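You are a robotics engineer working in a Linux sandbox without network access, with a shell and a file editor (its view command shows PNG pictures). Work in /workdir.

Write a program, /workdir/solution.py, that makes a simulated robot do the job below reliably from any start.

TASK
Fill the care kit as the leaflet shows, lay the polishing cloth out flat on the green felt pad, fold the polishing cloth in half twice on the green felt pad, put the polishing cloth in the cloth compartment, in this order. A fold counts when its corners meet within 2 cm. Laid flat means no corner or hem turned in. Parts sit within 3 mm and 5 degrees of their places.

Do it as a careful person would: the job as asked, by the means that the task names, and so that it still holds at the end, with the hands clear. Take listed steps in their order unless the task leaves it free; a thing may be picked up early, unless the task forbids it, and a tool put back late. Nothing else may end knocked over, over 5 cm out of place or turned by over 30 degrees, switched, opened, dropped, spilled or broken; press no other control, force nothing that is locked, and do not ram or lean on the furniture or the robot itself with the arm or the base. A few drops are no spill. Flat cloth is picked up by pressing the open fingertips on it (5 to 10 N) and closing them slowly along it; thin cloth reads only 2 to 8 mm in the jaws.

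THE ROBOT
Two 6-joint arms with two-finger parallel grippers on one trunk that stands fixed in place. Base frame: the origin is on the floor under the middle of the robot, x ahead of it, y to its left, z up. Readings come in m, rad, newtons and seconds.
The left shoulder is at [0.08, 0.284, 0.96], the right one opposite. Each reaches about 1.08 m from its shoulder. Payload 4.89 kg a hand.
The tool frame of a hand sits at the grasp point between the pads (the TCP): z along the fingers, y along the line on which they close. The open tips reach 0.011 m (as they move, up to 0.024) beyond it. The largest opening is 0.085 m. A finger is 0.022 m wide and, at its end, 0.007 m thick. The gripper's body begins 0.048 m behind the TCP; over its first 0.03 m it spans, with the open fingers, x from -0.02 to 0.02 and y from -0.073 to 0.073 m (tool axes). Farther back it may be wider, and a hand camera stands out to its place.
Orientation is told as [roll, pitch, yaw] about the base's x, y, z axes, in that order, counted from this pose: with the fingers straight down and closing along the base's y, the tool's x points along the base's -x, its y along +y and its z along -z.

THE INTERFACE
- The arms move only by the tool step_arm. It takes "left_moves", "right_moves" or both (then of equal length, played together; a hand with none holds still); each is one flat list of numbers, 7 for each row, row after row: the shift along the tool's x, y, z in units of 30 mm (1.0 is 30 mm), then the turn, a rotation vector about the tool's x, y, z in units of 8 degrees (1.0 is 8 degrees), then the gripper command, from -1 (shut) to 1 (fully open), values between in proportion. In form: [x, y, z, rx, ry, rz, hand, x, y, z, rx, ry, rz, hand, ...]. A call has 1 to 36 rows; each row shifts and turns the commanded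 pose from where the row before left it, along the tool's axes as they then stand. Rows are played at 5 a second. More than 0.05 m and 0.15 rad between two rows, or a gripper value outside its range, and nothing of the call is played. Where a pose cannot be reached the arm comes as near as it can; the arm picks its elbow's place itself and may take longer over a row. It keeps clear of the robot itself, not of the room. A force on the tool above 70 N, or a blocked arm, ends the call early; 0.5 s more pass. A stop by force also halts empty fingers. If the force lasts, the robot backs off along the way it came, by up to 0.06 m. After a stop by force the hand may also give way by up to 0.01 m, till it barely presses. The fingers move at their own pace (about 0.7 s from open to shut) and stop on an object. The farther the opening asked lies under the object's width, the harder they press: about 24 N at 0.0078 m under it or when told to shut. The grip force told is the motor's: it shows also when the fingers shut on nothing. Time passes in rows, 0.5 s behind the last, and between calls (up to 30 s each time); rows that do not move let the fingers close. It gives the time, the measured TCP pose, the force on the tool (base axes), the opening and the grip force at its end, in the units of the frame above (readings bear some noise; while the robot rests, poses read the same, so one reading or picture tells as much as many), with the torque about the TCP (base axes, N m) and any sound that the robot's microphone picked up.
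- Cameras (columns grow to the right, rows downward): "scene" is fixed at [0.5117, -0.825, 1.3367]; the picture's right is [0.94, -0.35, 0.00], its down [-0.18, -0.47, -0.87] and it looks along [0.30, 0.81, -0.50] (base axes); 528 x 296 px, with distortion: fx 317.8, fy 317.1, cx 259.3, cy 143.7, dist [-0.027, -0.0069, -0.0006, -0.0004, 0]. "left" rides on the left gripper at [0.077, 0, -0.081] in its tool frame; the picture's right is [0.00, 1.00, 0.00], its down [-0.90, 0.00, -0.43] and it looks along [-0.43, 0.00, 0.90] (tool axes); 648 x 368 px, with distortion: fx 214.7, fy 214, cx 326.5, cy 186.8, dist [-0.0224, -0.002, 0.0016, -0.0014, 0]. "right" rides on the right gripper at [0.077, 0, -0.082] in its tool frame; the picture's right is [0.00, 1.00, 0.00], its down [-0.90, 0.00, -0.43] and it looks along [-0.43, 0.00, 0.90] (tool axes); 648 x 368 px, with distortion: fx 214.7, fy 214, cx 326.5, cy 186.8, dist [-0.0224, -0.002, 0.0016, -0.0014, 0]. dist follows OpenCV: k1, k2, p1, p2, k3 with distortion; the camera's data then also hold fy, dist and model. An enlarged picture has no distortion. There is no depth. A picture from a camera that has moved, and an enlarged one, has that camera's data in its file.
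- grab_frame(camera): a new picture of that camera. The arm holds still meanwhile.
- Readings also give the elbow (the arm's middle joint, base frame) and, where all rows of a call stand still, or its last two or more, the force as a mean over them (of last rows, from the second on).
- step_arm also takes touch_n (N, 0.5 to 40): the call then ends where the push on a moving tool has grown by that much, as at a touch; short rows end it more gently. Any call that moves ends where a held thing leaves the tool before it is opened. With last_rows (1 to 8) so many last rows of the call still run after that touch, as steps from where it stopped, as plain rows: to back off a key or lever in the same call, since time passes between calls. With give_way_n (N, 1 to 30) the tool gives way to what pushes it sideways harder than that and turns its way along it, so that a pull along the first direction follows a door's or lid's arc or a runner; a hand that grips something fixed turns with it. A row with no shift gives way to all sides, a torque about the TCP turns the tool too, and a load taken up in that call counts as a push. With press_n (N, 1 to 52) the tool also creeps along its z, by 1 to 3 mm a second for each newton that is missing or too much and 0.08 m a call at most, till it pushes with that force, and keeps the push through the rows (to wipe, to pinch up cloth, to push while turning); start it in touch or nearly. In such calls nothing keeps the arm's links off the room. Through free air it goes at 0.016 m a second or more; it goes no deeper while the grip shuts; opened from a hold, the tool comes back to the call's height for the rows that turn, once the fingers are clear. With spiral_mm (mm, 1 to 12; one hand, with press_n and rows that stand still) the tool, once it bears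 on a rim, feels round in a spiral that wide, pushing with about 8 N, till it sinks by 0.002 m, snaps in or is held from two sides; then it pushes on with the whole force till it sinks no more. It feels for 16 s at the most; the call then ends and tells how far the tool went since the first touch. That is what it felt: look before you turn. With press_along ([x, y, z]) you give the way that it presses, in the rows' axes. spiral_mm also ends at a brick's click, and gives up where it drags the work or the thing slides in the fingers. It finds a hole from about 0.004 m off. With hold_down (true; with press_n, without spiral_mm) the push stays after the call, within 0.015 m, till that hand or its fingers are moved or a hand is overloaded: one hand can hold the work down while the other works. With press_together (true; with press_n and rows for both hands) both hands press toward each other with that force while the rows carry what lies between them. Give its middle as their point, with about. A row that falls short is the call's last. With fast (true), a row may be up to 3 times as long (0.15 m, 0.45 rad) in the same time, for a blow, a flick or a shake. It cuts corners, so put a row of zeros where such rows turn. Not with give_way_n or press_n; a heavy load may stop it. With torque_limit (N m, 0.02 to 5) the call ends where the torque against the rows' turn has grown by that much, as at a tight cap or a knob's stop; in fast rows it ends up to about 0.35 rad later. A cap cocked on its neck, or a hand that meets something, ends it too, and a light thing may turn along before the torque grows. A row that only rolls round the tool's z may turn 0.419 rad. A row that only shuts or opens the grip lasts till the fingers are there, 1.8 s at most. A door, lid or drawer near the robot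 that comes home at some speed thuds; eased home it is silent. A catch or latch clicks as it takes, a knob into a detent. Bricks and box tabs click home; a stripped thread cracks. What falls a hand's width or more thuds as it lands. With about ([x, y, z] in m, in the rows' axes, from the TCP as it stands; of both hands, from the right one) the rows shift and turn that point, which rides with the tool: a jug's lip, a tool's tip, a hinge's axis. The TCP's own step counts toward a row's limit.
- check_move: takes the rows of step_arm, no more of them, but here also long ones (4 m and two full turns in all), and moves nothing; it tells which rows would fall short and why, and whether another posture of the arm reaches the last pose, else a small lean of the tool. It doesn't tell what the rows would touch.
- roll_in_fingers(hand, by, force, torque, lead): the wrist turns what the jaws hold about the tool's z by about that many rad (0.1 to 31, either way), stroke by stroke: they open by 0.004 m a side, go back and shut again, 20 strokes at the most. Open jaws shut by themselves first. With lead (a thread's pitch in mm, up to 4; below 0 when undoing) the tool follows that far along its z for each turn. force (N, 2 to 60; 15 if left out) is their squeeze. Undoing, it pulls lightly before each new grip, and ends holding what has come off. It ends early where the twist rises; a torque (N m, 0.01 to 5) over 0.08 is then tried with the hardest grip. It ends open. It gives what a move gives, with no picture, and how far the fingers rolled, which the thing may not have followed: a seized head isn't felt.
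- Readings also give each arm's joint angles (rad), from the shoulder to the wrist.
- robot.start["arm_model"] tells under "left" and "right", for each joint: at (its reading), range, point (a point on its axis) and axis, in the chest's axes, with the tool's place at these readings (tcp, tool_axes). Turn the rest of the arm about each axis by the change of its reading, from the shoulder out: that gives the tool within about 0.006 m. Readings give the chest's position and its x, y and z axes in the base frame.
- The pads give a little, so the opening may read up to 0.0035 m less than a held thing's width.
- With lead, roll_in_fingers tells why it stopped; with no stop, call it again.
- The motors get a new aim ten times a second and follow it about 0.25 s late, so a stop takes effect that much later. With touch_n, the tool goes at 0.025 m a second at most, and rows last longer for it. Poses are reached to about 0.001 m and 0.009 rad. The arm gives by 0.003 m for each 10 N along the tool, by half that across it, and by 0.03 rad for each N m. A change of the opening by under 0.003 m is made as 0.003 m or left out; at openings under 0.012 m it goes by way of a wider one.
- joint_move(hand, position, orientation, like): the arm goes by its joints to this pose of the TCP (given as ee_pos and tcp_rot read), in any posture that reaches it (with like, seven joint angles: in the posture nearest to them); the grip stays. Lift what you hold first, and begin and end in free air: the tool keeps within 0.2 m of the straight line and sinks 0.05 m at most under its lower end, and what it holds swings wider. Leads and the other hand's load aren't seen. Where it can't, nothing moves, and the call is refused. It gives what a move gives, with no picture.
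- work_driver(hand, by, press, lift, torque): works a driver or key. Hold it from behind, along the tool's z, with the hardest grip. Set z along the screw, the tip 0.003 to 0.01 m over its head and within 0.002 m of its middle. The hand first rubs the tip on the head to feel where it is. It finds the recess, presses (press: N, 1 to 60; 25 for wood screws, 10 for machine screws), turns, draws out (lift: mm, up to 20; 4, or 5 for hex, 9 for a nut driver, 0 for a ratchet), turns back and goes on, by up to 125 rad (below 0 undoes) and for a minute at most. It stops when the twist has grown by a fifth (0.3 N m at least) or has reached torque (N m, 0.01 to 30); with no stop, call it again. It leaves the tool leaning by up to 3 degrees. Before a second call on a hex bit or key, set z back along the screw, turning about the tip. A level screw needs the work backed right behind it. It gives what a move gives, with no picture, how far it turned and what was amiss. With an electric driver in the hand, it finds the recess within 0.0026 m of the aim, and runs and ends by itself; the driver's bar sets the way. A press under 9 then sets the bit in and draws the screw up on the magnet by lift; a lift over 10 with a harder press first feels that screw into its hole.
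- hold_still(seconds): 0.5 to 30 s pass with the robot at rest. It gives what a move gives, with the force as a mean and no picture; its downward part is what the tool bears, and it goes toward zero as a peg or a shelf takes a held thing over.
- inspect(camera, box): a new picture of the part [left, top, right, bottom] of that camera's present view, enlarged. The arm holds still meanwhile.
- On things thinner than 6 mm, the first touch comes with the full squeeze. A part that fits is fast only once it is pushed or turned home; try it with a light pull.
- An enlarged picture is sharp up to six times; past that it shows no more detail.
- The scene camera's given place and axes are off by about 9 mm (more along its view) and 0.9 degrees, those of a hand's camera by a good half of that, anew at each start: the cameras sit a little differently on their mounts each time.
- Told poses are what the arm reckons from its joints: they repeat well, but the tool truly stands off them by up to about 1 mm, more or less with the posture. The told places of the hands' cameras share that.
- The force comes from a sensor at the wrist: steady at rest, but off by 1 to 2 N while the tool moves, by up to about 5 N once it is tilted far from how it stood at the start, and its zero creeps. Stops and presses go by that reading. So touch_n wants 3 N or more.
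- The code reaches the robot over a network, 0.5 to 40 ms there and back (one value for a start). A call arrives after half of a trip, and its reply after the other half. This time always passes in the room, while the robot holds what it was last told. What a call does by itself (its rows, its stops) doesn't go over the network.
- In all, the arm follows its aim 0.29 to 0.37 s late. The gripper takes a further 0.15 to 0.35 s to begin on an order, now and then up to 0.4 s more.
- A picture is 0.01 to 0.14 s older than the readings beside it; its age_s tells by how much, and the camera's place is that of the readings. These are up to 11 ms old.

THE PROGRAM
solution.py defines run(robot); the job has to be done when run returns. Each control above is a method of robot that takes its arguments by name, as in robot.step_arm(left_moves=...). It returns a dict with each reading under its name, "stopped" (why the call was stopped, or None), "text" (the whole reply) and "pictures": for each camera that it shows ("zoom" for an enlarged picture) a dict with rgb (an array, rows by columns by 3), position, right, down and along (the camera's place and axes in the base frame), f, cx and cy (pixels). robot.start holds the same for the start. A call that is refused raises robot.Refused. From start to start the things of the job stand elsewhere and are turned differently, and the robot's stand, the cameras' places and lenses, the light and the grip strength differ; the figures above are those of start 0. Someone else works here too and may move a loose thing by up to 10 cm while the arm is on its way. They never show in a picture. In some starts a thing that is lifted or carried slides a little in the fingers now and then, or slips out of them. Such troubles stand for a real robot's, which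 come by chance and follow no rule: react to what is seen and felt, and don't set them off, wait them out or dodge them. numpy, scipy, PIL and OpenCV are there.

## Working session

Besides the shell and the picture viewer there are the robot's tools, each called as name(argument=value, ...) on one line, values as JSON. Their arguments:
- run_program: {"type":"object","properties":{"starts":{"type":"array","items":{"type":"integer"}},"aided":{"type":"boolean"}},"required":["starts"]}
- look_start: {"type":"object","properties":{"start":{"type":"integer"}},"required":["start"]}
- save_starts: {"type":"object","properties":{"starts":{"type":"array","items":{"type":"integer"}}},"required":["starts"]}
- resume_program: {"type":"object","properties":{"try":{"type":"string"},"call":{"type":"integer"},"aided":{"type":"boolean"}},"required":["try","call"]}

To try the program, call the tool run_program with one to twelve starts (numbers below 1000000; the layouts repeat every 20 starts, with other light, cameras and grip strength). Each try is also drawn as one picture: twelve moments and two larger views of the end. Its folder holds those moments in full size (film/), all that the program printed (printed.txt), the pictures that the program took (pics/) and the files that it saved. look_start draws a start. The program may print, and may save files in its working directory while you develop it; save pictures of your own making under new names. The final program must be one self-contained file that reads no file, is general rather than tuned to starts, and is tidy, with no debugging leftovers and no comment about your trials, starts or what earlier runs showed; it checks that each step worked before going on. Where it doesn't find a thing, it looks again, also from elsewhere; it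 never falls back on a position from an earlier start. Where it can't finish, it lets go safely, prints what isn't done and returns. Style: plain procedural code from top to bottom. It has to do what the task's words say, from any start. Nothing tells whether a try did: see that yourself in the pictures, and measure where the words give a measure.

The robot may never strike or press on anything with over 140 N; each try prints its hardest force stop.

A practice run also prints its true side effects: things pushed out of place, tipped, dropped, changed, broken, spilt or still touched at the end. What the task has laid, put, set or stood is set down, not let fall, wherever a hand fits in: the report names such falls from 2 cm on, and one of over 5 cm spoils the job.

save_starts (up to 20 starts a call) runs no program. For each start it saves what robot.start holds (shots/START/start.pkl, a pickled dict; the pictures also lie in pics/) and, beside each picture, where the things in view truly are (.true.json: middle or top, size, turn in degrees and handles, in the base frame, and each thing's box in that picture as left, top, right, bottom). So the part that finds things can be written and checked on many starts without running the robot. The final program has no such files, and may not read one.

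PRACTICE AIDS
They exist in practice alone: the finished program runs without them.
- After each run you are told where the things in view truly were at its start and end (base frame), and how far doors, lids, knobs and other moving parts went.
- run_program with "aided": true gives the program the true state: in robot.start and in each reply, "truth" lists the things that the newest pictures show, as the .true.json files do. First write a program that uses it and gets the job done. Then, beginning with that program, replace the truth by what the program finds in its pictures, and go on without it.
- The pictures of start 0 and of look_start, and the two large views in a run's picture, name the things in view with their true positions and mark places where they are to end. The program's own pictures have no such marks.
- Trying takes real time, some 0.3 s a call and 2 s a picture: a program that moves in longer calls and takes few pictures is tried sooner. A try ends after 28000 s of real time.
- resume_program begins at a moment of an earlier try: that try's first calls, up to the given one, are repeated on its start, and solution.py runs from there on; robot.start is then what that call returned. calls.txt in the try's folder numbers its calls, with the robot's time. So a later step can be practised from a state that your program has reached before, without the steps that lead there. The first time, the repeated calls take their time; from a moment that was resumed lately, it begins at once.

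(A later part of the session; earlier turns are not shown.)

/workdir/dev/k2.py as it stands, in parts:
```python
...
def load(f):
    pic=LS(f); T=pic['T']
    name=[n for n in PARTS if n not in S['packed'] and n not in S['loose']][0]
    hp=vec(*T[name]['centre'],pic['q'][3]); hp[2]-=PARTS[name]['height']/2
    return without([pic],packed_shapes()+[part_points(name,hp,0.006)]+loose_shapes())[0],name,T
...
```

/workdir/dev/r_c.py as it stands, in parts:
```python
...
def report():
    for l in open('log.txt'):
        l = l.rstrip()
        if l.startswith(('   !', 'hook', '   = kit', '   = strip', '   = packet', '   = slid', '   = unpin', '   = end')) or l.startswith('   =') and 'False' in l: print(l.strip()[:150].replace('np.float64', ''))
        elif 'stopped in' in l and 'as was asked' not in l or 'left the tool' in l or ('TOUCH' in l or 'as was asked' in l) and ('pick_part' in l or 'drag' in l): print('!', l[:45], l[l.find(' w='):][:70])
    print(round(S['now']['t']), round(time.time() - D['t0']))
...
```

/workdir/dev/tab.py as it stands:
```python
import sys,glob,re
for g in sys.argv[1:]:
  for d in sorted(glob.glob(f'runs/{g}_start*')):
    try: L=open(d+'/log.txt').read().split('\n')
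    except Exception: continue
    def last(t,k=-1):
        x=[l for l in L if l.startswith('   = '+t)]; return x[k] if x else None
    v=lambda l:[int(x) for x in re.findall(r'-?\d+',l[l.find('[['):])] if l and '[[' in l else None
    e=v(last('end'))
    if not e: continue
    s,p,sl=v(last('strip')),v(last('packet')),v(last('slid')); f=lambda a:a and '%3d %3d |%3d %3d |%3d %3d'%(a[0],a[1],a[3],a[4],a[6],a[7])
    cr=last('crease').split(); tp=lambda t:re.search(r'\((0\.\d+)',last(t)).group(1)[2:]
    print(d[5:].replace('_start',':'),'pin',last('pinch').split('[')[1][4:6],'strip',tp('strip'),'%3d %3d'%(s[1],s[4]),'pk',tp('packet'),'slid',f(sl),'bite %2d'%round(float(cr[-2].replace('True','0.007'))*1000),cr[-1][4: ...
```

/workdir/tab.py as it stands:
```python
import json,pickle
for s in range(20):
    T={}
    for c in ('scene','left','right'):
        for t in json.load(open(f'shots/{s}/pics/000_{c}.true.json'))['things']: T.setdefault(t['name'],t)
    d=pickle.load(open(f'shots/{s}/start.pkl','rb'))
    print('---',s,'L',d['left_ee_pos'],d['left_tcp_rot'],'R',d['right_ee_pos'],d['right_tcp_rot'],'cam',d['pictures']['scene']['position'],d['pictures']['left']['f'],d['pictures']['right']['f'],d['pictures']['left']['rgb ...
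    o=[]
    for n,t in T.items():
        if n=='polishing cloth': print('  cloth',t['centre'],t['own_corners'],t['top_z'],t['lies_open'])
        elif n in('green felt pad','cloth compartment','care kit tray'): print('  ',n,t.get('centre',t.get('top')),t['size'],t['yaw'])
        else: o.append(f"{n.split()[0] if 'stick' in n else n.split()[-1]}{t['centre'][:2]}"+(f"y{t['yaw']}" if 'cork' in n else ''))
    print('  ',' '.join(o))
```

run_program(starts=[467,468,469,470,471,472,473,474,475,476,477,478], aided=true)

```text
start 467: the program ran to its end; ended at 412 s after 218 calls; force stops 0; side effects: none; picture: runs/136_start467/film.png
truly, at the start (base frame, m): cork block middle [0.669, -0.192, 0.755], turned 106.0 degrees; wax tin middle [0.67, -0.067, 0.756], turned -107.0 degrees; wax brush middle [0.696, -0.291, 0.77], turned -3.0 degrees; oil bottle middle [0.779, -0.436, 0.786], turned -110.0 degrees; yellow wax stick middle [0.691, -0.342, 0.771], turned -128.0 degrees; red wax stick middle [0.73, -0.413, 0.771], turned 91.0 degrees; black wax stick middle [0.66, -0.5, 0.771], turned 45.0 degrees; polishing cloth middle [0.806, 0.419, 0.756], its own corners [[0.698, 0.436, 0.747], [0.721, 0.362, 0.749], [0.902, 0.429, 0.741], [0.87, 0.509, 0.741]], 29% lying open; green felt pad top [0.795, 0.165, 0.743], turned -90.0 degrees; cloth compartment top [0.862, -0.15, 0.746], turned -90.0 degrees; care kit tray middle [0.862, -0.22, 0.757], turned -90.0 degrees
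truly, at the end (base frame, m): cork block middle [0.832, -0.287, 0.761], turned 90.0 degrees; wax tin middle [0.92, -0.287, 0.762], turned -107.0 degrees; wax brush middle [0.92, -0.352, 0.776], turned -14.0 degrees; oil bottle middle [0.865, -0.352, 0.792], turned -110.0 degrees; yellow wax stick middle [0.784, -0.329, 0.777], turned -128.0 degrees; red wax stick middle [0.784, -0.368, 0.777], turned 91.0 degrees; black wax stick middle [0.818, -0.349, 0.777], turned 45.0 degrees; polishing cloth middle [0.867, -0.146, 0.749], its own corners [[0.792, -0.077, 0.748], [0.795, -0.081, 0.757], [0.805, -0.073, 0.747], [0.796, -0.08, 0.747]], 27% lying open; green felt pad top [0.795, 0.165, 0.743], turned -90.0 degrees; cloth compartment top [0.862, -0.148, 0.746], turned -90.0 degrees; care kit tray middle [0.862, -0.218, 0.757], turned -90.0 degrees
The job is done.
= kit 178 probes 1111311 worst 3
= end True [[-3, 4, -9], [-9, -7, 0], [7, 2, -6], 'max', 16]
412 947

start 468: the program ran to its end; ended at 415 s after 218 calls; force stops 0; side effects: none; picture: runs/136_start468/film.png
truly, at the start (base frame, m): cork block middle [0.735, -0.18, 0.755], turned 99.0 degrees; wax tin middle [0.702, -0.076, 0.756], turned 173.0 degrees; wax brush middle [0.838, -0.513, 0.77], turned -90.0 degrees; oil bottle middle [0.725, -0.264, 0.786], turned 82.0 degrees; yellow wax stick middle [0.784, -0.277, 0.771], turned -104.0 degrees; red wax stick middle [0.683, -0.375, 0.771], turned 87.0 degrees; black wax stick middle [0.84, -0.419, 0.771], turned 63.0 degrees; polishing cloth middle [0.831, 0.504, 0.756], its own corners [[0.73, 0.5, 0.741], [0.766, 0.43, 0.749], [0.912, 0.546, 0.741], [0.797, 0.59, 0.741]], 26% lying open; green felt pad top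 [0.845, 0.165, 0.743], turned -90.0 degrees; cloth compartment top [0.912, -0.15, 0.746], turned -90.0 degrees
truly, at the end (base frame, m): cork block middle [0.881, -0.287, 0.761], turned 90.0 degrees; wax tin middle [0.97, -0.288, 0.762], turned 172.0 degrees; wax brush middle [0.972, -0.353, 0.776], turned -90.0 degrees; oil bottle middle [0.916, -0.353, 0.792], turned 82.0 degrees; yellow wax stick middle [0.836, -0.331, 0.777], turned -104.0 degrees; red wax stick middle [0.836, -0.369, 0.777], turned 86.0 degrees; black wax stick middle [0.869, -0.349, 0.777], turned 34.0 degrees; polishing cloth middle [0.916, -0.145, 0.749], its own corners [[0.842, -0.075, 0.747], [0.846, -0.078, 0.75], [0.854, -0.071, 0.747], [0.845, -0.077, 0.747]], 27% lying open; green felt pad top [0.845, 0.165, 0.743], turned -90.0 degrees; cloth compartment top [0.912, -0.148, 0.746], turned -90.0 degrees; care kit tray middle [0.912, -0.218, 0.757], turned -90.0 degrees
The job is done.
! sight_tray [0.9116, -0.2185, 0.7393, -0.0025]
! lying black wax stick [0.866, -0.419, 0.739, 3.73] 0.21 [0.84, -0.419, 0.771]
= kit 192 probes 1111111 worst 1
= end True [[-4, 3, -3], [-9, -6, 0], [6, 2, -2], 'max', 13]
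415 992

start 469: the program ran to its end; ended at 427 s after 229 calls; force stops 0; side effects: none; picture: runs/136_start469/film.png
truly, at the start (base frame, m): cork block middle [0.683, -0.308, 0.755], turned -81.0 degrees; wax tin middle [0.653, -0.19, 0.756], turned -100.0 degrees; wax brush middle [0.663, -0.402, 0.77], turned 107.0 degrees; oil bottle middle [0.723, -0.177, 0.786], turned -174.0 degrees; yellow wax stick middle [0.704, -0.62, 0.771], turned 46.0 degrees; red wax stick middle [0.72, -0.23, 0.771], turned -95.0 degrees; black wax stick middle [0.698, -0.546, 0.771], turned -170.0 degrees; polishing cloth middle [0.758, 0.36, 0.756], its own corners [[0.654, 0.396, 0.743], [0.664, 0.324, 0.751], [0.854, 0.337, 0.741], [0.802, 0.465, 0.741]], 30% lying open; green felt pad top [0.795, 0.065, 0.743], turned -90.0 degrees; cloth compartment top [0.862, -0.25, 0.746], turned -90.0 degrees; care kit tray middle [0.862, -0.32, 0.757], turned -90.0 degrees
truly, at the end (base frame, m): cork block middle [0.833, -0.386, 0.761], turned -90.0 degrees; wax tin middle [0.921, -0.388, 0.762], turned -100.0 degrees; wax brush middle [0.922, -0.452, 0.776], turned 107.0 degrees; oil bottle middle [0.865, -0.452, 0.792], turned 176.0 degrees; yellow wax stick middle [0.785, -0.429, 0.777], turned 47.0 degrees; red wax stick middle [0.786, -0.467, 0.777], turned -96.0 degrees; black wax stick middle [0.819, -0.449, 0.777], turned -170.0 degrees; polishing cloth middle [0.869, -0.244, 0.749], its own corners [[0.793, -0.176, 0.747], [0.794, -0.182, 0.754], [0.807, -0.171, 0.747], [0.796, -0.175, 0.747]], 27% lying open; green felt pad top [0.795, 0.065, 0.743], turned -90.0 degrees; cloth compartment top [0.863, -0.247, 0.746], turned -90.0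 degrees; care kit tray middle [0.862, -0.317, 0.757], turned -90.0 degrees
The job is done.
! #39 t=60.1 find_and_pack/pick_part r q=[0.683  w=0.0704 stopped in row 5 (right hand): the force on the tool changed
! sight_tray [0.8619, -0.3193, 0.7392, 0.0019]
= kit 195 probes 1111111 worst 2
= end True [[-1, 6, -7], [-11, -4, 0], [8, 6, -4], 'max', 18]
427 983

start 470: the program ran to its end; ended at 423 s after 212 calls; force stops 0; side effects: none; picture: runs/136_start470/film.png
truly, at the start (base frame, m): cork block middle [0.698, -0.188, 0.755], turned -95.0 degrees; wax tin middle [0.645, -0.095, 0.756], turned -58.0 degrees; wax brush middle [0.684, -0.551, 0.77], turned -96.0 degrees; oil bottle middle [0.675, -0.259, 0.786], turned -121.0 degrees; yellow wax stick middle [0.71, -0.388, 0.771], turned -129.0 degrees; red wax stick middle [0.71, -0.329, 0.771], turned -61.0 degrees; black wax stick middle [0.617, -0.228, 0.771], turned 140.0 degrees; polishing cloth middle [0.843, 0.473, 0.758], its own corners [[0.76, 0.499, 0.742], [0.764, 0.425, 0.755], [0.949, 0.477, 0.741], [0.847, 0.566, 0.741]], 26% lying open; green felt pad top [0.795, 0.115, 0.743], turned -90.0 degrees; cloth compartment top [0.862, -0.2, 0.746], turned -90.0 degrees; care kit tray middle [0.862, -0.27, 0.757], turned -90.0 degrees
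truly, at the end (base frame, m): cork block middle [0.833, -0.338, 0.761], turned -90.0 degrees; wax tin middle [0.92, -0.339, 0.762], turned -55.0 degrees; wax brush middle [0.922, -0.404, 0.776], turned -96.0 degrees; oil bottle middle [0.865, -0.404, 0.792], turned -121.0 degrees; yellow wax stick middle [0.785, -0.382, 0.777], turned -129.0 degrees; red wax stick middle [0.786, -0.419, 0.777], turned -60.0 degrees; black wax stick middle [0.818, -0.401, 0.777], turned 140.0 degrees; polishing cloth middle [0.863, -0.199, 0.749], its own corners [[0.786, -0.132, 0.747], [0.789, -0.137, 0.752], [0.797, -0.127, 0.747], [0.789, -0.133, 0.747]], 26% lying open; green felt pad top [0.795, 0.115, 0.743], turned -90.0 degrees; cloth compartment top [0.862, -0.199, 0.746], turned -90.0 degrees; care kit tray middle [0.862, -0.269, 0.757], turned -90.0 degrees
The job is done.
= kit 186 probes 1111113 worst 1
= end True [[-3, 5, -5], [-8, -6, 0], [6, 4, -2], 'max', 14]
423 996

start 471: the program ran to its end; ended at 411 s after 206 calls; force stops 0; side effects: none; picture: runs/136_start471/film.png
truly, at the start (base frame, m): cork block middle [0.687, -0.068, 0.755], turned -80.0 degrees; wax tin middle [0.674, -0.245, 0.756], turned -44.0 degrees; wax brush middle [0.73, -0.421, 0.77], turned -133.0 degrees; oil bottle middle [0.691, -0.147, 0.786], turned -55.0 degrees; yellow wax stick middle [0.627, -0.153, 0.771], turned -46.0 degrees; red wax stick middle [0.636, -0.349, 0.771], turned -123.0 degrees; black wax stick middle [0.728, -0.326, 0.771], turned -25.0 degrees; polishing cloth middle [0.772, 0.597, 0.755], its own corners [[0.661, 0.58, 0.741], [0.707, 0.512, 0.748], [0.853, 0.634, 0.741], [0.731, 0.681, 0.741]], 33% lying open; green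 felt pad top [0.795, 0.215, 0.743], turned -90.0 degrees; cloth compartment top [0.862, -0.1, 0.746], turned -90.0 degrees; care kit tray middle [0.862, -0.17, 0.757], turned -90.0 degrees
truly, at the end (base frame, m): cork block middle [0.833, -0.239, 0.761], turned -90.0 degrees; wax tin middle [0.921, -0.241, 0.762], turned -41.0 degrees; wax brush middle [0.923, -0.306, 0.776], turned -134.0 degrees; oil bottle middle [0.865, -0.306, 0.792], turned -55.0 degrees; yellow wax stick middle [0.786, -0.284, 0.777], turned -46.0 degrees; red wax stick middle [0.786, -0.322, 0.777], turned -123.0 degrees; black wax stick middle [0.82, -0.303, 0.777], turned -25.0 degrees; polishing cloth middle [0.868, -0.096, 0.749], its own corners [[0.793, -0.028, 0.747], [0.794, -0.031, 0.749], [0.808, -0.022, 0.747], [0.799, -0.028, 0.747]], 27% lying open; green felt pad top [0.795, 0.215, 0.743], turned -90.0 degrees; cloth compartment top [0.862, -0.1, 0.746], turned -90.0 degrees; care kit tray middle [0.862, -0.17, 0.757], turned -90.0 degrees
The job is done.
= kit 186 probes 1111111 worst 2
= end True [[-1, 3, -2], [-9, -6, 0], [10, 4, -1], 'max', 17]
411 928

start 472: the program ran to its end; ended at 407 s after 214 calls; force stops 0; side effects: none; picture: runs/136_start472/film.png
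truly, at the start (base frame, m): cork block middle [0.693, -0.183, 0.755], turned -90.0 degrees; wax tin middle [0.608, -0.107, 0.756], turned 171.0 degrees; wax brush middle [0.687, -0.263, 0.77], turned -115.0 degrees; oil bottle middle [0.705, -0.106, 0.786], turned -70.0 degrees; yellow wax stick middle [0.617, -0.214, 0.771], turned -132.0 degrees; red wax stick middle [0.688, -0.433, 0.771], turned 63.0 degrees; black wax stick middle [0.63, -0.259, 0.771], turned 6.0 degrees; polishing cloth middle [0.754, 0.422, 0.755], its own corners [[0.666, 0.444, 0.741], [0.669, 0.364, 0.75], [0.848, 0.44, 0.741], [0.768, 0.529, 0.741]], 28% lying open; green felt pad top [0.795, 0.115, 0.743], turned -90.0 degrees; cloth compartment top [0.862, -0.2, 0.746], turned -90.0 degrees; care kit tray middle [0.862, -0.27, 0.757], turned -90.0 degrees
truly, at the end (base frame, m): cork block middle [0.832, -0.338, 0.761], turned -90.0 degrees; wax tin middle [0.919, -0.339, 0.762], turned 171.0 degrees; wax brush middle [0.921, -0.404, 0.776], turned -115.0 degrees; oil bottle middle [0.865, -0.404, 0.792], turned -71.0 degrees; yellow wax stick middle [0.786, -0.382, 0.777], turned -107.0 degrees; red wax stick middle [0.785, -0.42, 0.777], turned 63.0 degrees; black wax stick middle [0.818, -0.401, 0.777], turned 6.0 degrees; polishing cloth middle [0.868, -0.203, 0.749], its own corners [[0.789, -0.135, 0.748], [0.793, -0.137, 0.749], [0.805, -0.141, 0.747], [0.79, -0.143, 0.747]], 27% lying open; green felt pad top [0.795, 0.115, 0.743], turned -90.0 degrees; cloth compartment top [0.862, -0.2, 0.746], turned -90.0 degrees; care kit tray middle [0.862, -0.27, 0.757], turned -90.0 degrees
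The job is done.
= kit 180 probes 1111111 worst 2
! #161 t=306.4 work_jaws/follow_hem l q=[0.5823  w=0.0022 stopped in row 9 (right hand): the held thing left the tool;
! #161 t=306.4 work_jaws/follow_hem r q=[0.5832  w=0.0022 stopped in row 9 (right hand): the held thing left the tool;
= end True [[-4, 2, -1], [-15, -2, 0], [6, -6, -2], 'max', 17]
407 952

start 473: the program ran to its end; ended at 438 s after 232 calls; force stops 0; side effects: none; picture: runs/136_start473/film.png
truly, at the start (base frame, m): cork block middle [0.644, -0.224, 0.755], turned -180.0 degrees; wax tin middle [0.677, -0.13, 0.756], turned -87.0 degrees; wax brush middle [0.691, -0.362, 0.77], turned -79.0 degrees; oil bottle middle [0.619, -0.343, 0.786], turned 49.0 degrees; yellow wax stick middle [0.722, -0.232, 0.771], turned -28.0 degrees; red wax stick middle [0.699, -0.518, 0.771], turned -107.0 degrees; black wax stick middle [0.669, -0.432, 0.771], turned -18.0 degrees; polishing cloth middle [0.833, 0.373, 0.757], its own corners [[0.734, 0.395, 0.741], [0.748, 0.313, 0.749], [0.925, 0.394, 0.743], [0.815, 0.469, 0.741]], 28% lying open; green felt pad top [0.795, 0.115, 0.743], turned -90.0 degrees; cloth compartment top [0.862, -0.2, 0.746], turned -90.0 degrees; care kit tray middle [0.862, -0.27, 0.757], turned -90.0 degrees
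truly, at the end (base frame, m): cork block middle [0.831, -0.335, 0.761], turned -90.0 degrees; wax tin middle [0.919, -0.338, 0.762], turned -88.0 degrees; wax brush middle [0.92, -0.403, 0.776], turned -79.0 degrees; oil bottle middle [0.865, -0.401, 0.792], turned 48.0 degrees; yellow wax stick middle [0.785, -0.379, 0.777], turned -28.0 degrees; red wax stick middle [0.785, -0.416, 0.777], turned -107.0 degrees; black wax stick middle [0.818, -0.398, 0.777], turned -19.0 degrees; polishing cloth middle [0.865, -0.198, 0.749], its own corners [[0.79, -0.13, 0.748], [0.794, -0.132, 0.75], [0.801, -0.129, 0.747], [0.793, -0.131, 0.747]], 26% lying open; green felt pad top [0.795, 0.115, 0.743], turned -90.0 degrees; cloth compartment top [0.863, -0.196, 0.746], turned -90.0 degrees; care kit tray middle [0.862, -0.266, 0.757], turned -90.0 degrees
The job is done.
! held cork block [-7.5, -0.2, -18.1]
! seat failed cork block
! sight_tray [0.8619, -0.272, 0.7391, -0.0052]
= kit 221 probes 11111111 worst 3
= end True [[-4, 2, -2], [-8, -2, 0], [5, 1, -2], 'max', 11]
438 1018

start 474: the program ran to its end; ended at 406 s after 212 calls; force stops 0; side effects: none; picture: runs/136_start474/film.png
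truly, at the start (base frame, m): cork block middle [0.66, -0.125, 0.755], turned 68.0 degrees; wax tin middle [0.701, -0.293, 0.756], turned 47.0 degrees; wax brush middle [0.713, -0.377, 0.77], turned -84.0 degrees; oil bottle middle [0.769, -0.482, 0.786], turned -110.0 degrees; yellow wax stick middle [0.635, -0.289, 0.771], turned 92.0 degrees; red wax stick middle [0.773, -0.532, 0.771], turned 103.0 degrees; black wax stick middle [0.706, -0.501, 0.771], turned 132.0 degrees; polishing cloth middle [0.752, 0.403, 0.755], its own corners [[0.633, 0.423, 0.743], [0.657, 0.356, 0.751], [0.837, 0.411, 0.741], [0.787, 0.506, 0.745]], 30% lying open; green felt pad top [0.795, 0.115, 0.743], turned -90.0 degrees; cloth compartment top [0.862, -0.2, 0.746], turned -90.0 degrees
truly, at the end (base frame, m): cork block middle [0.832, -0.338, 0.761], turned 90.0 degrees; wax tin middle [0.92, -0.339, 0.762], turned 47.0 degrees; wax brush middle [0.921, -0.405, 0.776], turned -84.0 degrees; oil bottle middle [0.865, -0.405, 0.792], turned -110.0 degrees; yellow wax stick middle [0.785, -0.382, 0.777], turned 93.0 degrees; red wax stick middle [0.785, -0.419, 0.777], turned 103.0 degrees; black wax stick middle [0.819, -0.401, 0.777], turned 132.0 degrees; polishing cloth middle [0.867, -0.198, 0.749], its own corners [[0.791, -0.13, 0.748], [0.794, -0.135, 0.75], [0.805, -0.127, 0.747], [0.797, -0.131, 0.747]], 27% lying open; green felt pad top [0.795, 0.115, 0.743], turned -90.0 degrees; cloth compartment top [0.862, -0.199, 0.746], turned -90.0 degrees; care kit tray middle [0.862, -0.269, 0.757], turned -90.0 degrees
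The job is done.
= kit 172 probes 1111111 worst 2
= end True [[-3, 5, -2], [-8, -4, 0], [8, 4, -2], 'max', 14]
406 915

start 475: the program ran to its end; ended at 404 s after 216 calls; force stops 0; side effects: none; picture: runs/136_start475/film.png
truly, at the start (base frame, m): cork block middle [0.685, -0.12, 0.755], turned -87.0 degrees; wax tin middle [0.633, -0.262, 0.756], turned -30.0 degrees; wax brush middle [0.681, -0.558, 0.77], turned 113.0 degrees; oil bottle middle [0.696, -0.446, 0.786], turned 168.0 degrees; yellow wax stick middle [0.628, -0.41, 0.771], turned -110.0 degrees; red wax stick middle [0.714, -0.305, 0.771], turned 64.0 degrees; black wax stick middle [0.717, -0.364, 0.771], turned -68.0 degrees; polishing cloth middle [0.865, 0.424, 0.757], its own corners [[0.784, 0.492, 0.742], [0.759, 0.416, 0.75], [0.956, 0.38, 0.741], [0.958, 0.495, 0.741]], 29% lying open; green felt pad top [0.795, 0.115, 0.743], turned -90.0 degrees; cloth compartment top [0.862, -0.2, 0.746], turned -90.0 degrees; care kit tray middle [0.862, -0.27, 0.757], turned -90.0 degrees
truly, at the end (base frame, m): cork block middle [0.832, -0.337, 0.761], turned -90.0 degrees; wax tin middle [0.92, -0.338, 0.762], turned -31.0 degrees; wax brush middle [0.921, -0.404, 0.776], turned 113.0 degrees; oil bottle middle [0.864, -0.404, 0.792], turned 168.0 degrees; yellow wax stick middle [0.786, -0.38, 0.777], turned -110.0 degrees; red wax stick middle [0.786, -0.418, 0.777], turned 64.0 degrees; black wax stick middle [0.819, -0.4, 0.777], turned -68.0 degrees; polishing cloth middle [0.867, -0.2, 0.749], its own corners [[0.792, -0.13, 0.747], [0.794, -0.134, 0.752], [0.805, -0.129, 0.747], [0.795, -0.133, 0.747]], 26% lying open; green felt pad top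 [0.795, 0.115, 0.743], turned -90.0 degrees; cloth compartment top [0.862, -0.198, 0.746], turned -90.0 degrees; care kit tray middle [0.862, -0.268, 0.757], turned -90.0 degrees
The job is done.
= kit 177 probes 1111111 worst 2
= end True [[-2, 4, -5], [-10, -4, 0], [7, 1, -2], 'max', 13]
404 954

start 476: the program ran to its end; ended at 404 s after 208 calls; force stops 0; side effects: none; picture: runs/136_start476/film.png
truly, at the start (base frame, m): cork block middle [0.695, -0.23, 0.755], turned -97.0 degrees; wax tin middle [0.709, -0.096, 0.756], turned -87.0 degrees; wax brush middle [0.7, -0.333, 0.77], turned 81.0 degrees; oil bottle middle [0.651, -0.428, 0.786], turned 133.0 degrees; yellow wax stick middle [0.61, -0.147, 0.771], turned -110.0 degrees; red wax stick middle [0.636, -0.313, 0.771], turned 164.0 degrees; black wax stick middle [0.688, -0.171, 0.771], turned 1.0 degrees; polishing cloth middle [0.785, 0.488, 0.756], its own corners [[0.712, 0.532, 0.748], [0.69, 0.456, 0.749], [0.881, 0.455, 0.741], [0.826, 0.576, 0.744]], 31% lying open; green felt pad top [0.795, 0.115, 0.743], turned -90.0 degrees; cloth compartment top [0.862, -0.2, 0.746], turned -90.0 degrees
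truly, at the end (base frame, m): cork block middle [0.831, -0.337, 0.761], turned -90.0 degrees; wax tin middle [0.92, -0.339, 0.762], turned -87.0 degrees; wax brush middle [0.922, -0.403, 0.776], turned 81.0 degrees; oil bottle middle [0.865, -0.403, 0.792], turned 132.0 degrees; yellow wax stick middle [0.786, -0.382, 0.777], turned -110.0 degrees; red wax stick middle [0.786, -0.419, 0.777], turned 165.0 degrees; black wax stick middle [0.819, -0.4, 0.777], turned 1.0 degrees; polishing cloth middle [0.866, -0.195, 0.749], its own corners [[0.794, -0.123, 0.749], [0.795, -0.128, 0.752], [0.806, -0.121, 0.747], [0.797, -0.126, 0.747]], 27% lying open; green felt pad top [0.795, 0.115, 0.743], turned -90.0 degrees; cloth compartment top [0.862, -0.198, 0.746], turned -90.0 degrees; care kit tray middle [0.862, -0.268, 0.757], turned -90.0 degrees
The job is done.
= kit 179 probes 1111111 worst 1
= end True [[-1, 5, -3], [-9, -5, 0], [7, 2, -4], 'max', 14]
404 907

start 477: the program ran to its end; ended at 410 s after 213 calls; force stops 0; side effects: none; picture: runs/136_start477/film.png
truly, at the start (base frame, m): cork block middle [0.655, -0.197, 0.755], turned -14.0 degrees; wax tin middle [0.714, -0.103, 0.756], turned -92.0 degrees; wax brush middle [0.707, -0.319, 0.77], turned -62.0 degrees; oil bottle middle [0.804, -0.503, 0.786], turned -67.0 degrees; yellow wax stick middle [0.721, -0.475, 0.771], turned 27.0 degrees; red wax stick middle [0.723, -0.231, 0.771], turned 25.0 degrees; black wax stick middle [0.733, -0.437, 0.771], turned 5.0 degrees; polishing cloth middle [0.811, 0.411, 0.756], its own corners [[0.724, 0.419, 0.741], [0.728, 0.344, 0.75], [0.901, 0.428, 0.741], [0.826, 0.523, 0.741]], 31% lying open; green felt pad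 top [0.795, 0.115, 0.743], turned -90.0 degrees; cloth compartment top [0.862, -0.2, 0.746], turned -90.0 degrees; care kit tray middle [0.862, -0.27, 0.757], turned -90.0 degrees
truly, at the end (base frame, m): cork block middle [0.831, -0.337, 0.761], turned -90.0 degrees; wax tin middle [0.92, -0.338, 0.762], turned -93.0 degrees; wax brush middle [0.921, -0.403, 0.776], turned -62.0 degrees; oil bottle middle [0.865, -0.402, 0.792], turned -67.0 degrees; yellow wax stick middle [0.785, -0.381, 0.777], turned 27.0 degrees; red wax stick middle [0.786, -0.418, 0.777], turned 25.0 degrees; black wax stick middle [0.819, -0.4, 0.777], turned 5.0 degrees; polishing cloth middle [0.863, -0.195, 0.749], its own corners [[0.789, -0.126, 0.748], [0.792, -0.128, 0.751], [0.801, -0.122, 0.747], [0.794, -0.125, 0.747]], 26% lying open; green felt pad top [0.795, 0.115, 0.743], turned -90.0 degrees; cloth compartment top [0.862, -0.198, 0.746], turned -90.0 degrees; care kit tray middle [0.862, -0.268, 0.757], turned -90.0 degrees
The job is done.
= kit 190 probes 1113111 worst 2
= end True [[-3, 2, -3], [-7, -3, 0], [7, 4, -2], 'max', 13]
410 950

start 478: the program ran to its end; ended at 480 s after 267 calls; force stops 0; side effects: none; picture: runs/136_start478/film.png
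truly, at the start (base frame, m): cork block middle [0.702, -0.263, 0.755], turned -163.0 degrees; wax tin middle [0.687, -0.129, 0.756], turned 29.0 degrees; wax brush middle [0.638, -0.415, 0.77], turned -61.0 degrees; oil bottle middle [0.71, -0.354, 0.786], turned -90.0 degrees; yellow wax stick middle [0.76, -0.484, 0.771], turned -54.0 degrees; red wax stick middle [0.637, -0.269, 0.771], turned 52.0 degrees; black wax stick middle [0.757, -0.537, 0.771], turned 143.0 degrees; polishing cloth middle [0.854, 0.445, 0.755], its own corners [[0.746, 0.434, 0.741], [0.779, 0.367, 0.75], [0.933, 0.49, 0.741], [0.857, 0.543, 0.741]], 28% lying open; green felt pad top [0.795, 0.115, 0.743], turned -90.0 degrees; cloth compartment top [0.862, -0.2, 0.746], turned -90.0 degrees
truly, at the end (base frame, m): cork block middle [0.831, -0.337, 0.761], turned -90.0 degrees; wax tin middle [0.92, -0.339, 0.762], turned 29.0 degrees; wax brush middle [0.92, -0.403, 0.776], turned -62.0 degrees; oil bottle middle [0.864, -0.403, 0.792], turned -100.0 degrees; yellow wax stick middle [0.785, -0.381, 0.777], turned -55.0 degrees; red wax stick middle [0.784, -0.419, 0.777], turned 51.0 degrees; black wax stick middle [0.818, -0.4, 0.777], turned 142.0 degrees; polishing cloth middle [0.865, -0.198, 0.749], its own corners [[0.791, -0.129, 0.748], [0.792, -0.133, 0.751], [0.803, -0.126, 0.747], [0.795, -0.127, 0.748]], 26% lying open; green felt pad top [0.795, 0.115, 0.743], turned -90.0 degrees; cloth compartment top [0.862, -0.198, 0.746], turned -90.0 degrees; care kit tray middle [0.861, -0.268, 0.757], turned -90.0 degrees
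The job is done.
! held oil bottle [-0.6, -0.7, -15.3]
! seat failed oil bottle
! sight_tray [0.8604, -0.2697, 0.7393, -0.0122]
! lying oil bottle [0.715, -0.362, 0.739, 2.328] 0.18 [0.71, -0.353, 0.786]
= kit 254 probes 32191111 worst 2
= end True [[-1, 4, -3], [-8, -1, 1], [8, 4, -2], 'max', 14]
480 1061
```

```bash
cd /workdir && ls shots | tr '\n' ' ' && ls shots/3 shots/3/pics 2>/dev/null; python3 - <<'EOF'
import json,glob
f=sorted(glob.glob('/workdir/shots/3/**/*scene*.true.json',recursive=True))[0]
t=json.load(open(f))
print(json.dumps(t)[:1500])
EOF
cat dev/base.py | grep -n -A12 "def layout"; ls runs | grep -E "^03[23]" | tr '\n' ' '
```

```text
0 1 10 11 12 13 14 15 16 17 18 19 2 200 201 202 203 204 205 206 207 208 209 210 211 212 213 214 215 216 217 218 219 220 221 222 223 224 225 226 227 228 229 230 231 232 233 234 235 236 237 238 239 3 4 5 6 7 8 9 shots/3:
pics
start.pkl

shots/3/pics:
000_left.json
000_left.png
000_left.true.json
000_right.json
000_right.png
000_right.true.json
000_scene.json
000_scene.png
000_scene.true.json
{"time_s": 0.0, "things": [{"name": "cork block", "centre": [0.653, -0.134, 0.755], "size": [0.05, 0.08, 0.03], "yaw": -90.0, "tilt": 0, "foot_top_z": [0.74, 0.77], "box": [203, 170, 236, 193]}, {"name": "wax tin", "centre": [0.653, -0.056, 0.756], "size": [0.056, 0.056, 0.031], "yaw": 169.0, "tilt": 0, "foot_top_z": [0.74, 0.771], "box": [199, 162, 221, 180]}, {"name": "wax brush", "centre": [0.694, -0.377, 0.77], "size": [0.044, 0.044, 0.06], "yaw": 8.0, "tilt": 0, "foot_top_z": [0.74, 0.799], "box": [280, 196, 303, 231]}, {"name": "oil bottle", "centre": [0.668, -0.221, 0.786], "size": [0.034, 0.034, 0.091], "yaw": -110.0, "tilt": 0, "foot_top_z": [0.74, 0.831], "box": [236, 159, 252, 202]}, {"name": "yellow wax stick", "centre":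 [0.636, -0.363, 0.771], "size": [0.018, 0.018, 0.062], "yaw": -131.0, "tilt": 0, "foot_top_z": [0.74, 0.802], "box": [257, 198, 267, 231]}, {"name": "red wax stick", "centre": [0.735, -0.537, 0.771], "size": [0.018, 0.018, 0.062], "yaw": -172.0, "tilt": 0, "foot_top_z": [0.74, 0.802], "box": [358, 225, 372, 263]}, {"name": "black wax stick", "centre": [0.673, -0.459, 0.771], "size": [0.018, 0.018, 0.062], "yaw": -133.0, "tilt": 0, "foot_top_z": [0.74, 0.802], "box": [301, 214, 312, 251]}, {"name": "polishing cloth", "centre": [0.787, 0.511, 0.757], "corners": [[0.695, 0.467, 0.749], [0.909, 0.472, 0.745], [0.849, 0.613, 0.75], [0.684, 0.536, 0.756]], "top_z": 0.805, "own_corners": [[0.694, 0.546, 0.741], [0.695, 0.467, 0.749], [0.872, 0.515, 0.741
162:def layout():
163-    c=np.array(truth(st.robot.start)["cork block"]["centre"][:2]); return min(LAY,key=lambda k:np.linalg.norm(c-LAY[k]))
164-def pinch4(h,p,R,w=0.035,press=6,rows=5,end=0.0):
165-    q=tips(p,R)
166-    go(h,q+[0,0,0.07]-R[:,2]*0.02,R,G(w))
167-    go(h,q+[0,0,0.014],R,G(w))
168-    go(h,q+[0,0,-0.012],R,G(w),touch_n=4)
169-    rs=[[0]*6+[G(w+(end-w)*(i+1)/rows)] for i in range(rows)]+[[0]*6+[G(end)]]
170-    call(**{h+'_moves':flat(rs)},press_n=press,press_along=[float(x) for x in R.T@[0,0,-1]]); st.grip[h]=G(end); brief('pinch',h)
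171-def path(h,pts,step=0.03,**kw):
172-    rows=rows_to(h,[hold(h,p,y)+(None,) for p,y in pts],step)
173-    for i in range(0,len(rows),36): call(**{h+'_moves':flat(rows[i:i+36])},**kw)
174-    if st.r['stopped'] or 'reach' in st.r['text']: brief('PATH',h)
032_start20 032_start21 033_start24 033_start25 033_start26 033_start27 033_start28 033_start29 033_start30 033_start31 033_start32 033_start33 
```

```bash
cd /workdir && python3 - <<'EOF'
from PIL import Image, ImageDraw
import glob
ims=[]
for s in range(455,475):
    d=glob.glob(f'runs/13[56]_start{s}')[0]
    fs=sorted(glob.glob(d+'/pics/*_right.png'))
    ims.append((s,fs[:7]))
print(ims[0])
im=Image.new('RGB',(1296,368*3))
for i,f in enumerate(ims[0][1][:6]):
    im.paste(Image.open(f).convert('RGB'),((i%2)*648,(i//2)*368))
im.save('v/a.png')
EOF
```

```text
(455, ['runs/135_start455/pics/000_right.png', 'runs/135_start455/pics/008_right.png', 'runs/135_start455/pics/012_right.png', 'runs/135_start455/pics/015_right.png', 'runs/135_start455/pics/019_right.png', 'runs/135_start455/pics/023_right.png', 'runs/135_start455/pics/025_right.png'])
```

View /workdir/v/a.png

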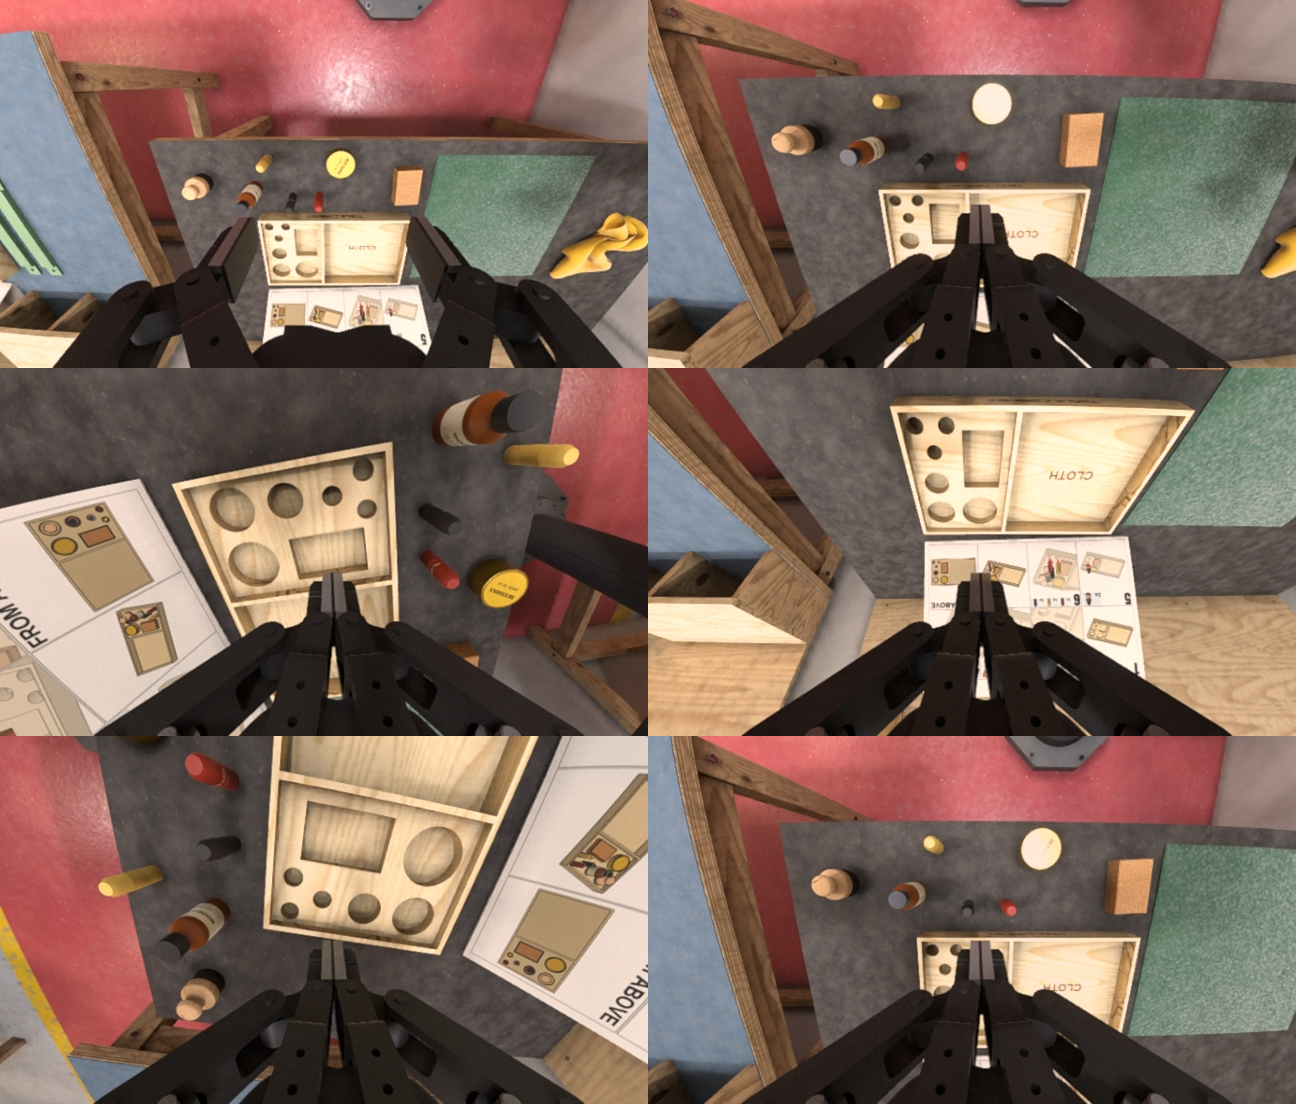

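```bash
cd /workdir && python3 - <<'EOF'
from PIL import Image, ImageDraw
import glob
im=Image.new('RGB',(5*256,4*256))
for i,s in enumerate(range(455,475)):
    d=glob.glob(f'runs/13[56]_start{s}')[0]
    f=sorted(glob.glob(d+'/pics/*_right.png'))[2]
    a=Image.open(f).convert('RGB').crop((15,110,135,230)).resize((256,256),Image.LANCZOS)
    ImageDraw.Draw(a).text((4,4),str(s%20),fill=(255,0,255))
    im.paste(a,((i%5)*256,(i//5)*256))
im.save('v/a.png')
EOF
```

```text
(no output)
```

View /workdir/v/a.png

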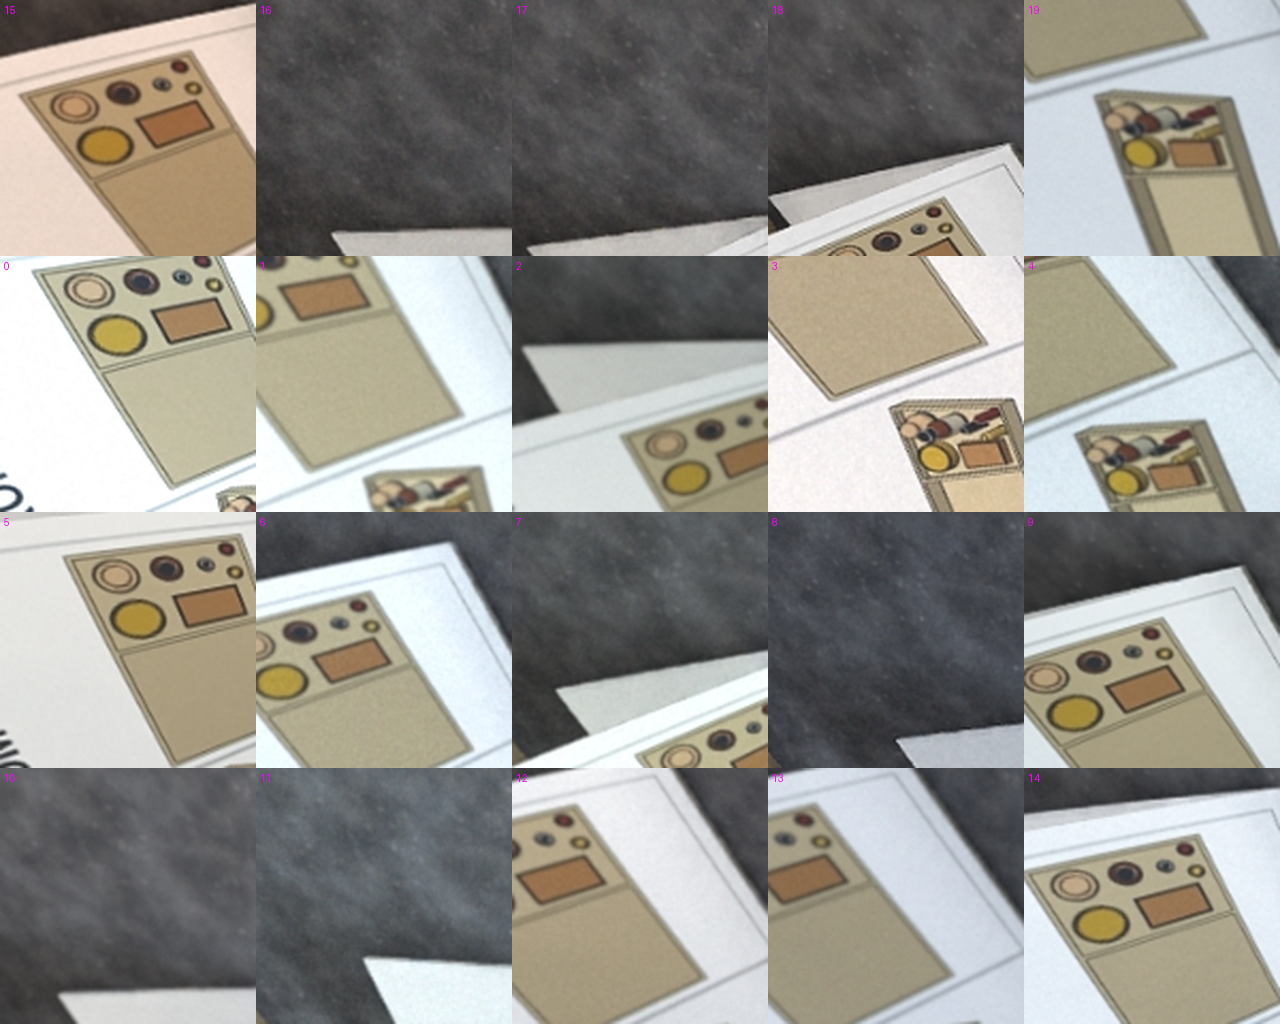

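```bash
cd /workdir && python3 - <<'EOF'
from PIL import Image, ImageDraw
import glob
im=Image.new('RGB',(3*400,2*400))
for i,s in enumerate((456,457,468,470,471,467)):
    d=glob.glob(f'runs/13[56]_start{s}')[0]
    f=sorted(glob.glob(d+'/pics/*_right.png'))[2]
    a=Image.open(f).convert('RGB').crop((40,190,218,368)).resize((400,400),Image.LANCZOS)
    ImageDraw.Draw(a).text((4,4),str(s%20),fill=(255,0,255))
    im.paste(a,((i%3)*400,(i//3)*400))
im.save('v/a.png')
EOF
python3 dev/tab.py 136; grep -h "= flat\|= pinch\|= hem" runs/136_start*/log.txt | sed 's/np.float64//g' | cut -c1-150
```

```text
136:467 pin 2, strip 753   6  -2 pk 756 slid  -1   6 |  4  -5 | -2   0 bite  7 29 end  -3   4 | -9  -7 |  7   2 = 16
136:468 pin 19 strip 755   3  -1 pk 756 slid   0   3 |  8  -5 |  0   1 bite  7 31 end  -4   3 | -9  -6 |  6   2 = 13
136:469 pin 2, strip 755   6  -2 pk 756 slid  -1   6 |  6  -2 | -4   4 bite  7 36 end  -1   6 |-11  -4 |  8   6 = 18
136:470 pin 19 strip 757   7  -2 pk 756 slid  -1   5 |  5  -3 | -2   4 bite  6 32 end  -3   5 | -8  -6 |  6   4 = 14
136:471 pin 22 strip 757   5   3 pk 755 slid   0   3 |  6  -2 | -3   2 bite  7 32 end  -1   3 | -9  -6 | 10   4 = 17
136:472 pin 22 strip 757   6   3 pk 756 slid   1   4 |  6  -2 | -2   2 bite  7 4 end  -4   2 |-15  -2 |  6  -6 = 17
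136:473 pin 2, strip 753   5   0 pk 763 slid  -2   4 |  6  -3 |  0   0 bite  7 36 end  -4   2 | -8  -2 |  5   1 = 11
136:474 pin 2, strip 755   9  -4 pk 76 slid  -1   8 |  5  -4 | -5   5 bite  7 33 end  -3   5 | -8  -4 |  8   4 = 14
136:475 pin 2, strip 757   5   8 pk 757 slid   0   3 |  7  -1 | -2  -1 bite  7 32 end  -2   4 |-10  -4 |  7   1 = 13
136:476 pin 2, strip 755   6   0 pk 754 slid  -2   5 |  6  -2 | -2   0 bite  7 36 end  -1   5 | -9  -5 |  7   2 = 14
136:477 pin 19 strip 756   3   3 pk 755 slid   0   3 |  4   1 | -2   2 bite  7 44 end  -3   2 | -7  -3 |  7   4 = 13
136:478 pin 2, strip 758   7   9 pk 756 slid  -2   4 |  8   1 | -1   2 bite  7 27 end  -1   4 | -8  -1 |  8   4 = 14
   = flat True draws 1 strokes 4 ((0.754, 0.99), [290, 291, 293, 296, 411, 415])
   = pinch True [0.002, 0.002]
   = hem True [0.002, 0.002]
   = flat True draws 1 strokes 3 ((0.753, 0.98), [289, 293, 293, 294, 412, 415])
   = pinch True [0.0019, 0.0019]
   = hem True [0.0019, 0.0019]
   = flat True draws 1 strokes 3 ((0.755, 0.98), [288, 288, 294, 294, 409, 414])
   = pinch True [0.002, 0.002]
   = hem True [0.002, 0.002]
   = flat True draws 1 strokes 3 ((0.753, 0.99), [289, 293, 294, 296, 413, 416])
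   = pinch True [0.0019, 0.0019]
   = hem True [0.0019, 0.0019]
   = flat True draws 1 strokes 3 ((0.752, 0.99), [290, 293, 294, 294, 413, 415])
   = pinch True [0.0022, 0.0022]
   = hem True [0.0022, 0.0022]
   = flat True draws 1 strokes 3 ((0.751, 0.99), [291, 292, 295, 296, 414, 416])
   = pinch True [0.0022, 0.0022]
   = hem True [0.0022, 0.0022]
   = flat True draws 1 strokes 3 ((0.753, 0.98), [290, 293, 294, 295, 415, 415])
   = pinch True [0.002, 0.002]
   = hem True [0.002, 0.002]
   = flat True draws 1 strokes 4 ((0.752, 0.99), [292, 292, 292, 293, 413, 414])
   = pinch True [0.002, 0.002]
   = hem True [0.002, 0.002]
   = flat True draws 1 strokes 3 ((0.755, 0.98), [289, 294, 295, 295, 413, 416])
   = pinch True [0.002, 0.002]
   = hem True [0.002, 0.002]
   = flat True draws 1 strokes 3 ((0.756, 0.97), [287, 289, 293, 294, 408, 415])
   = pinch True [0.002, 0.002]
   = hem True [0.002, 0.0048]
   = flat True draws 1 strokes 3 ((0.752, 0.99), [291, 293, 293, 295, 415, 415])
   = pinch True [0.0019, 0.0019]
   = hem True [0.0019, 0.0019]
   = flat True draws 1 strokes 3 ((0.751, 0.98), [290, 295, 295, 296, 415, 416])
   = pinch True [0.002, 0.002]
   = hem True [0.002, 0.002]
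```

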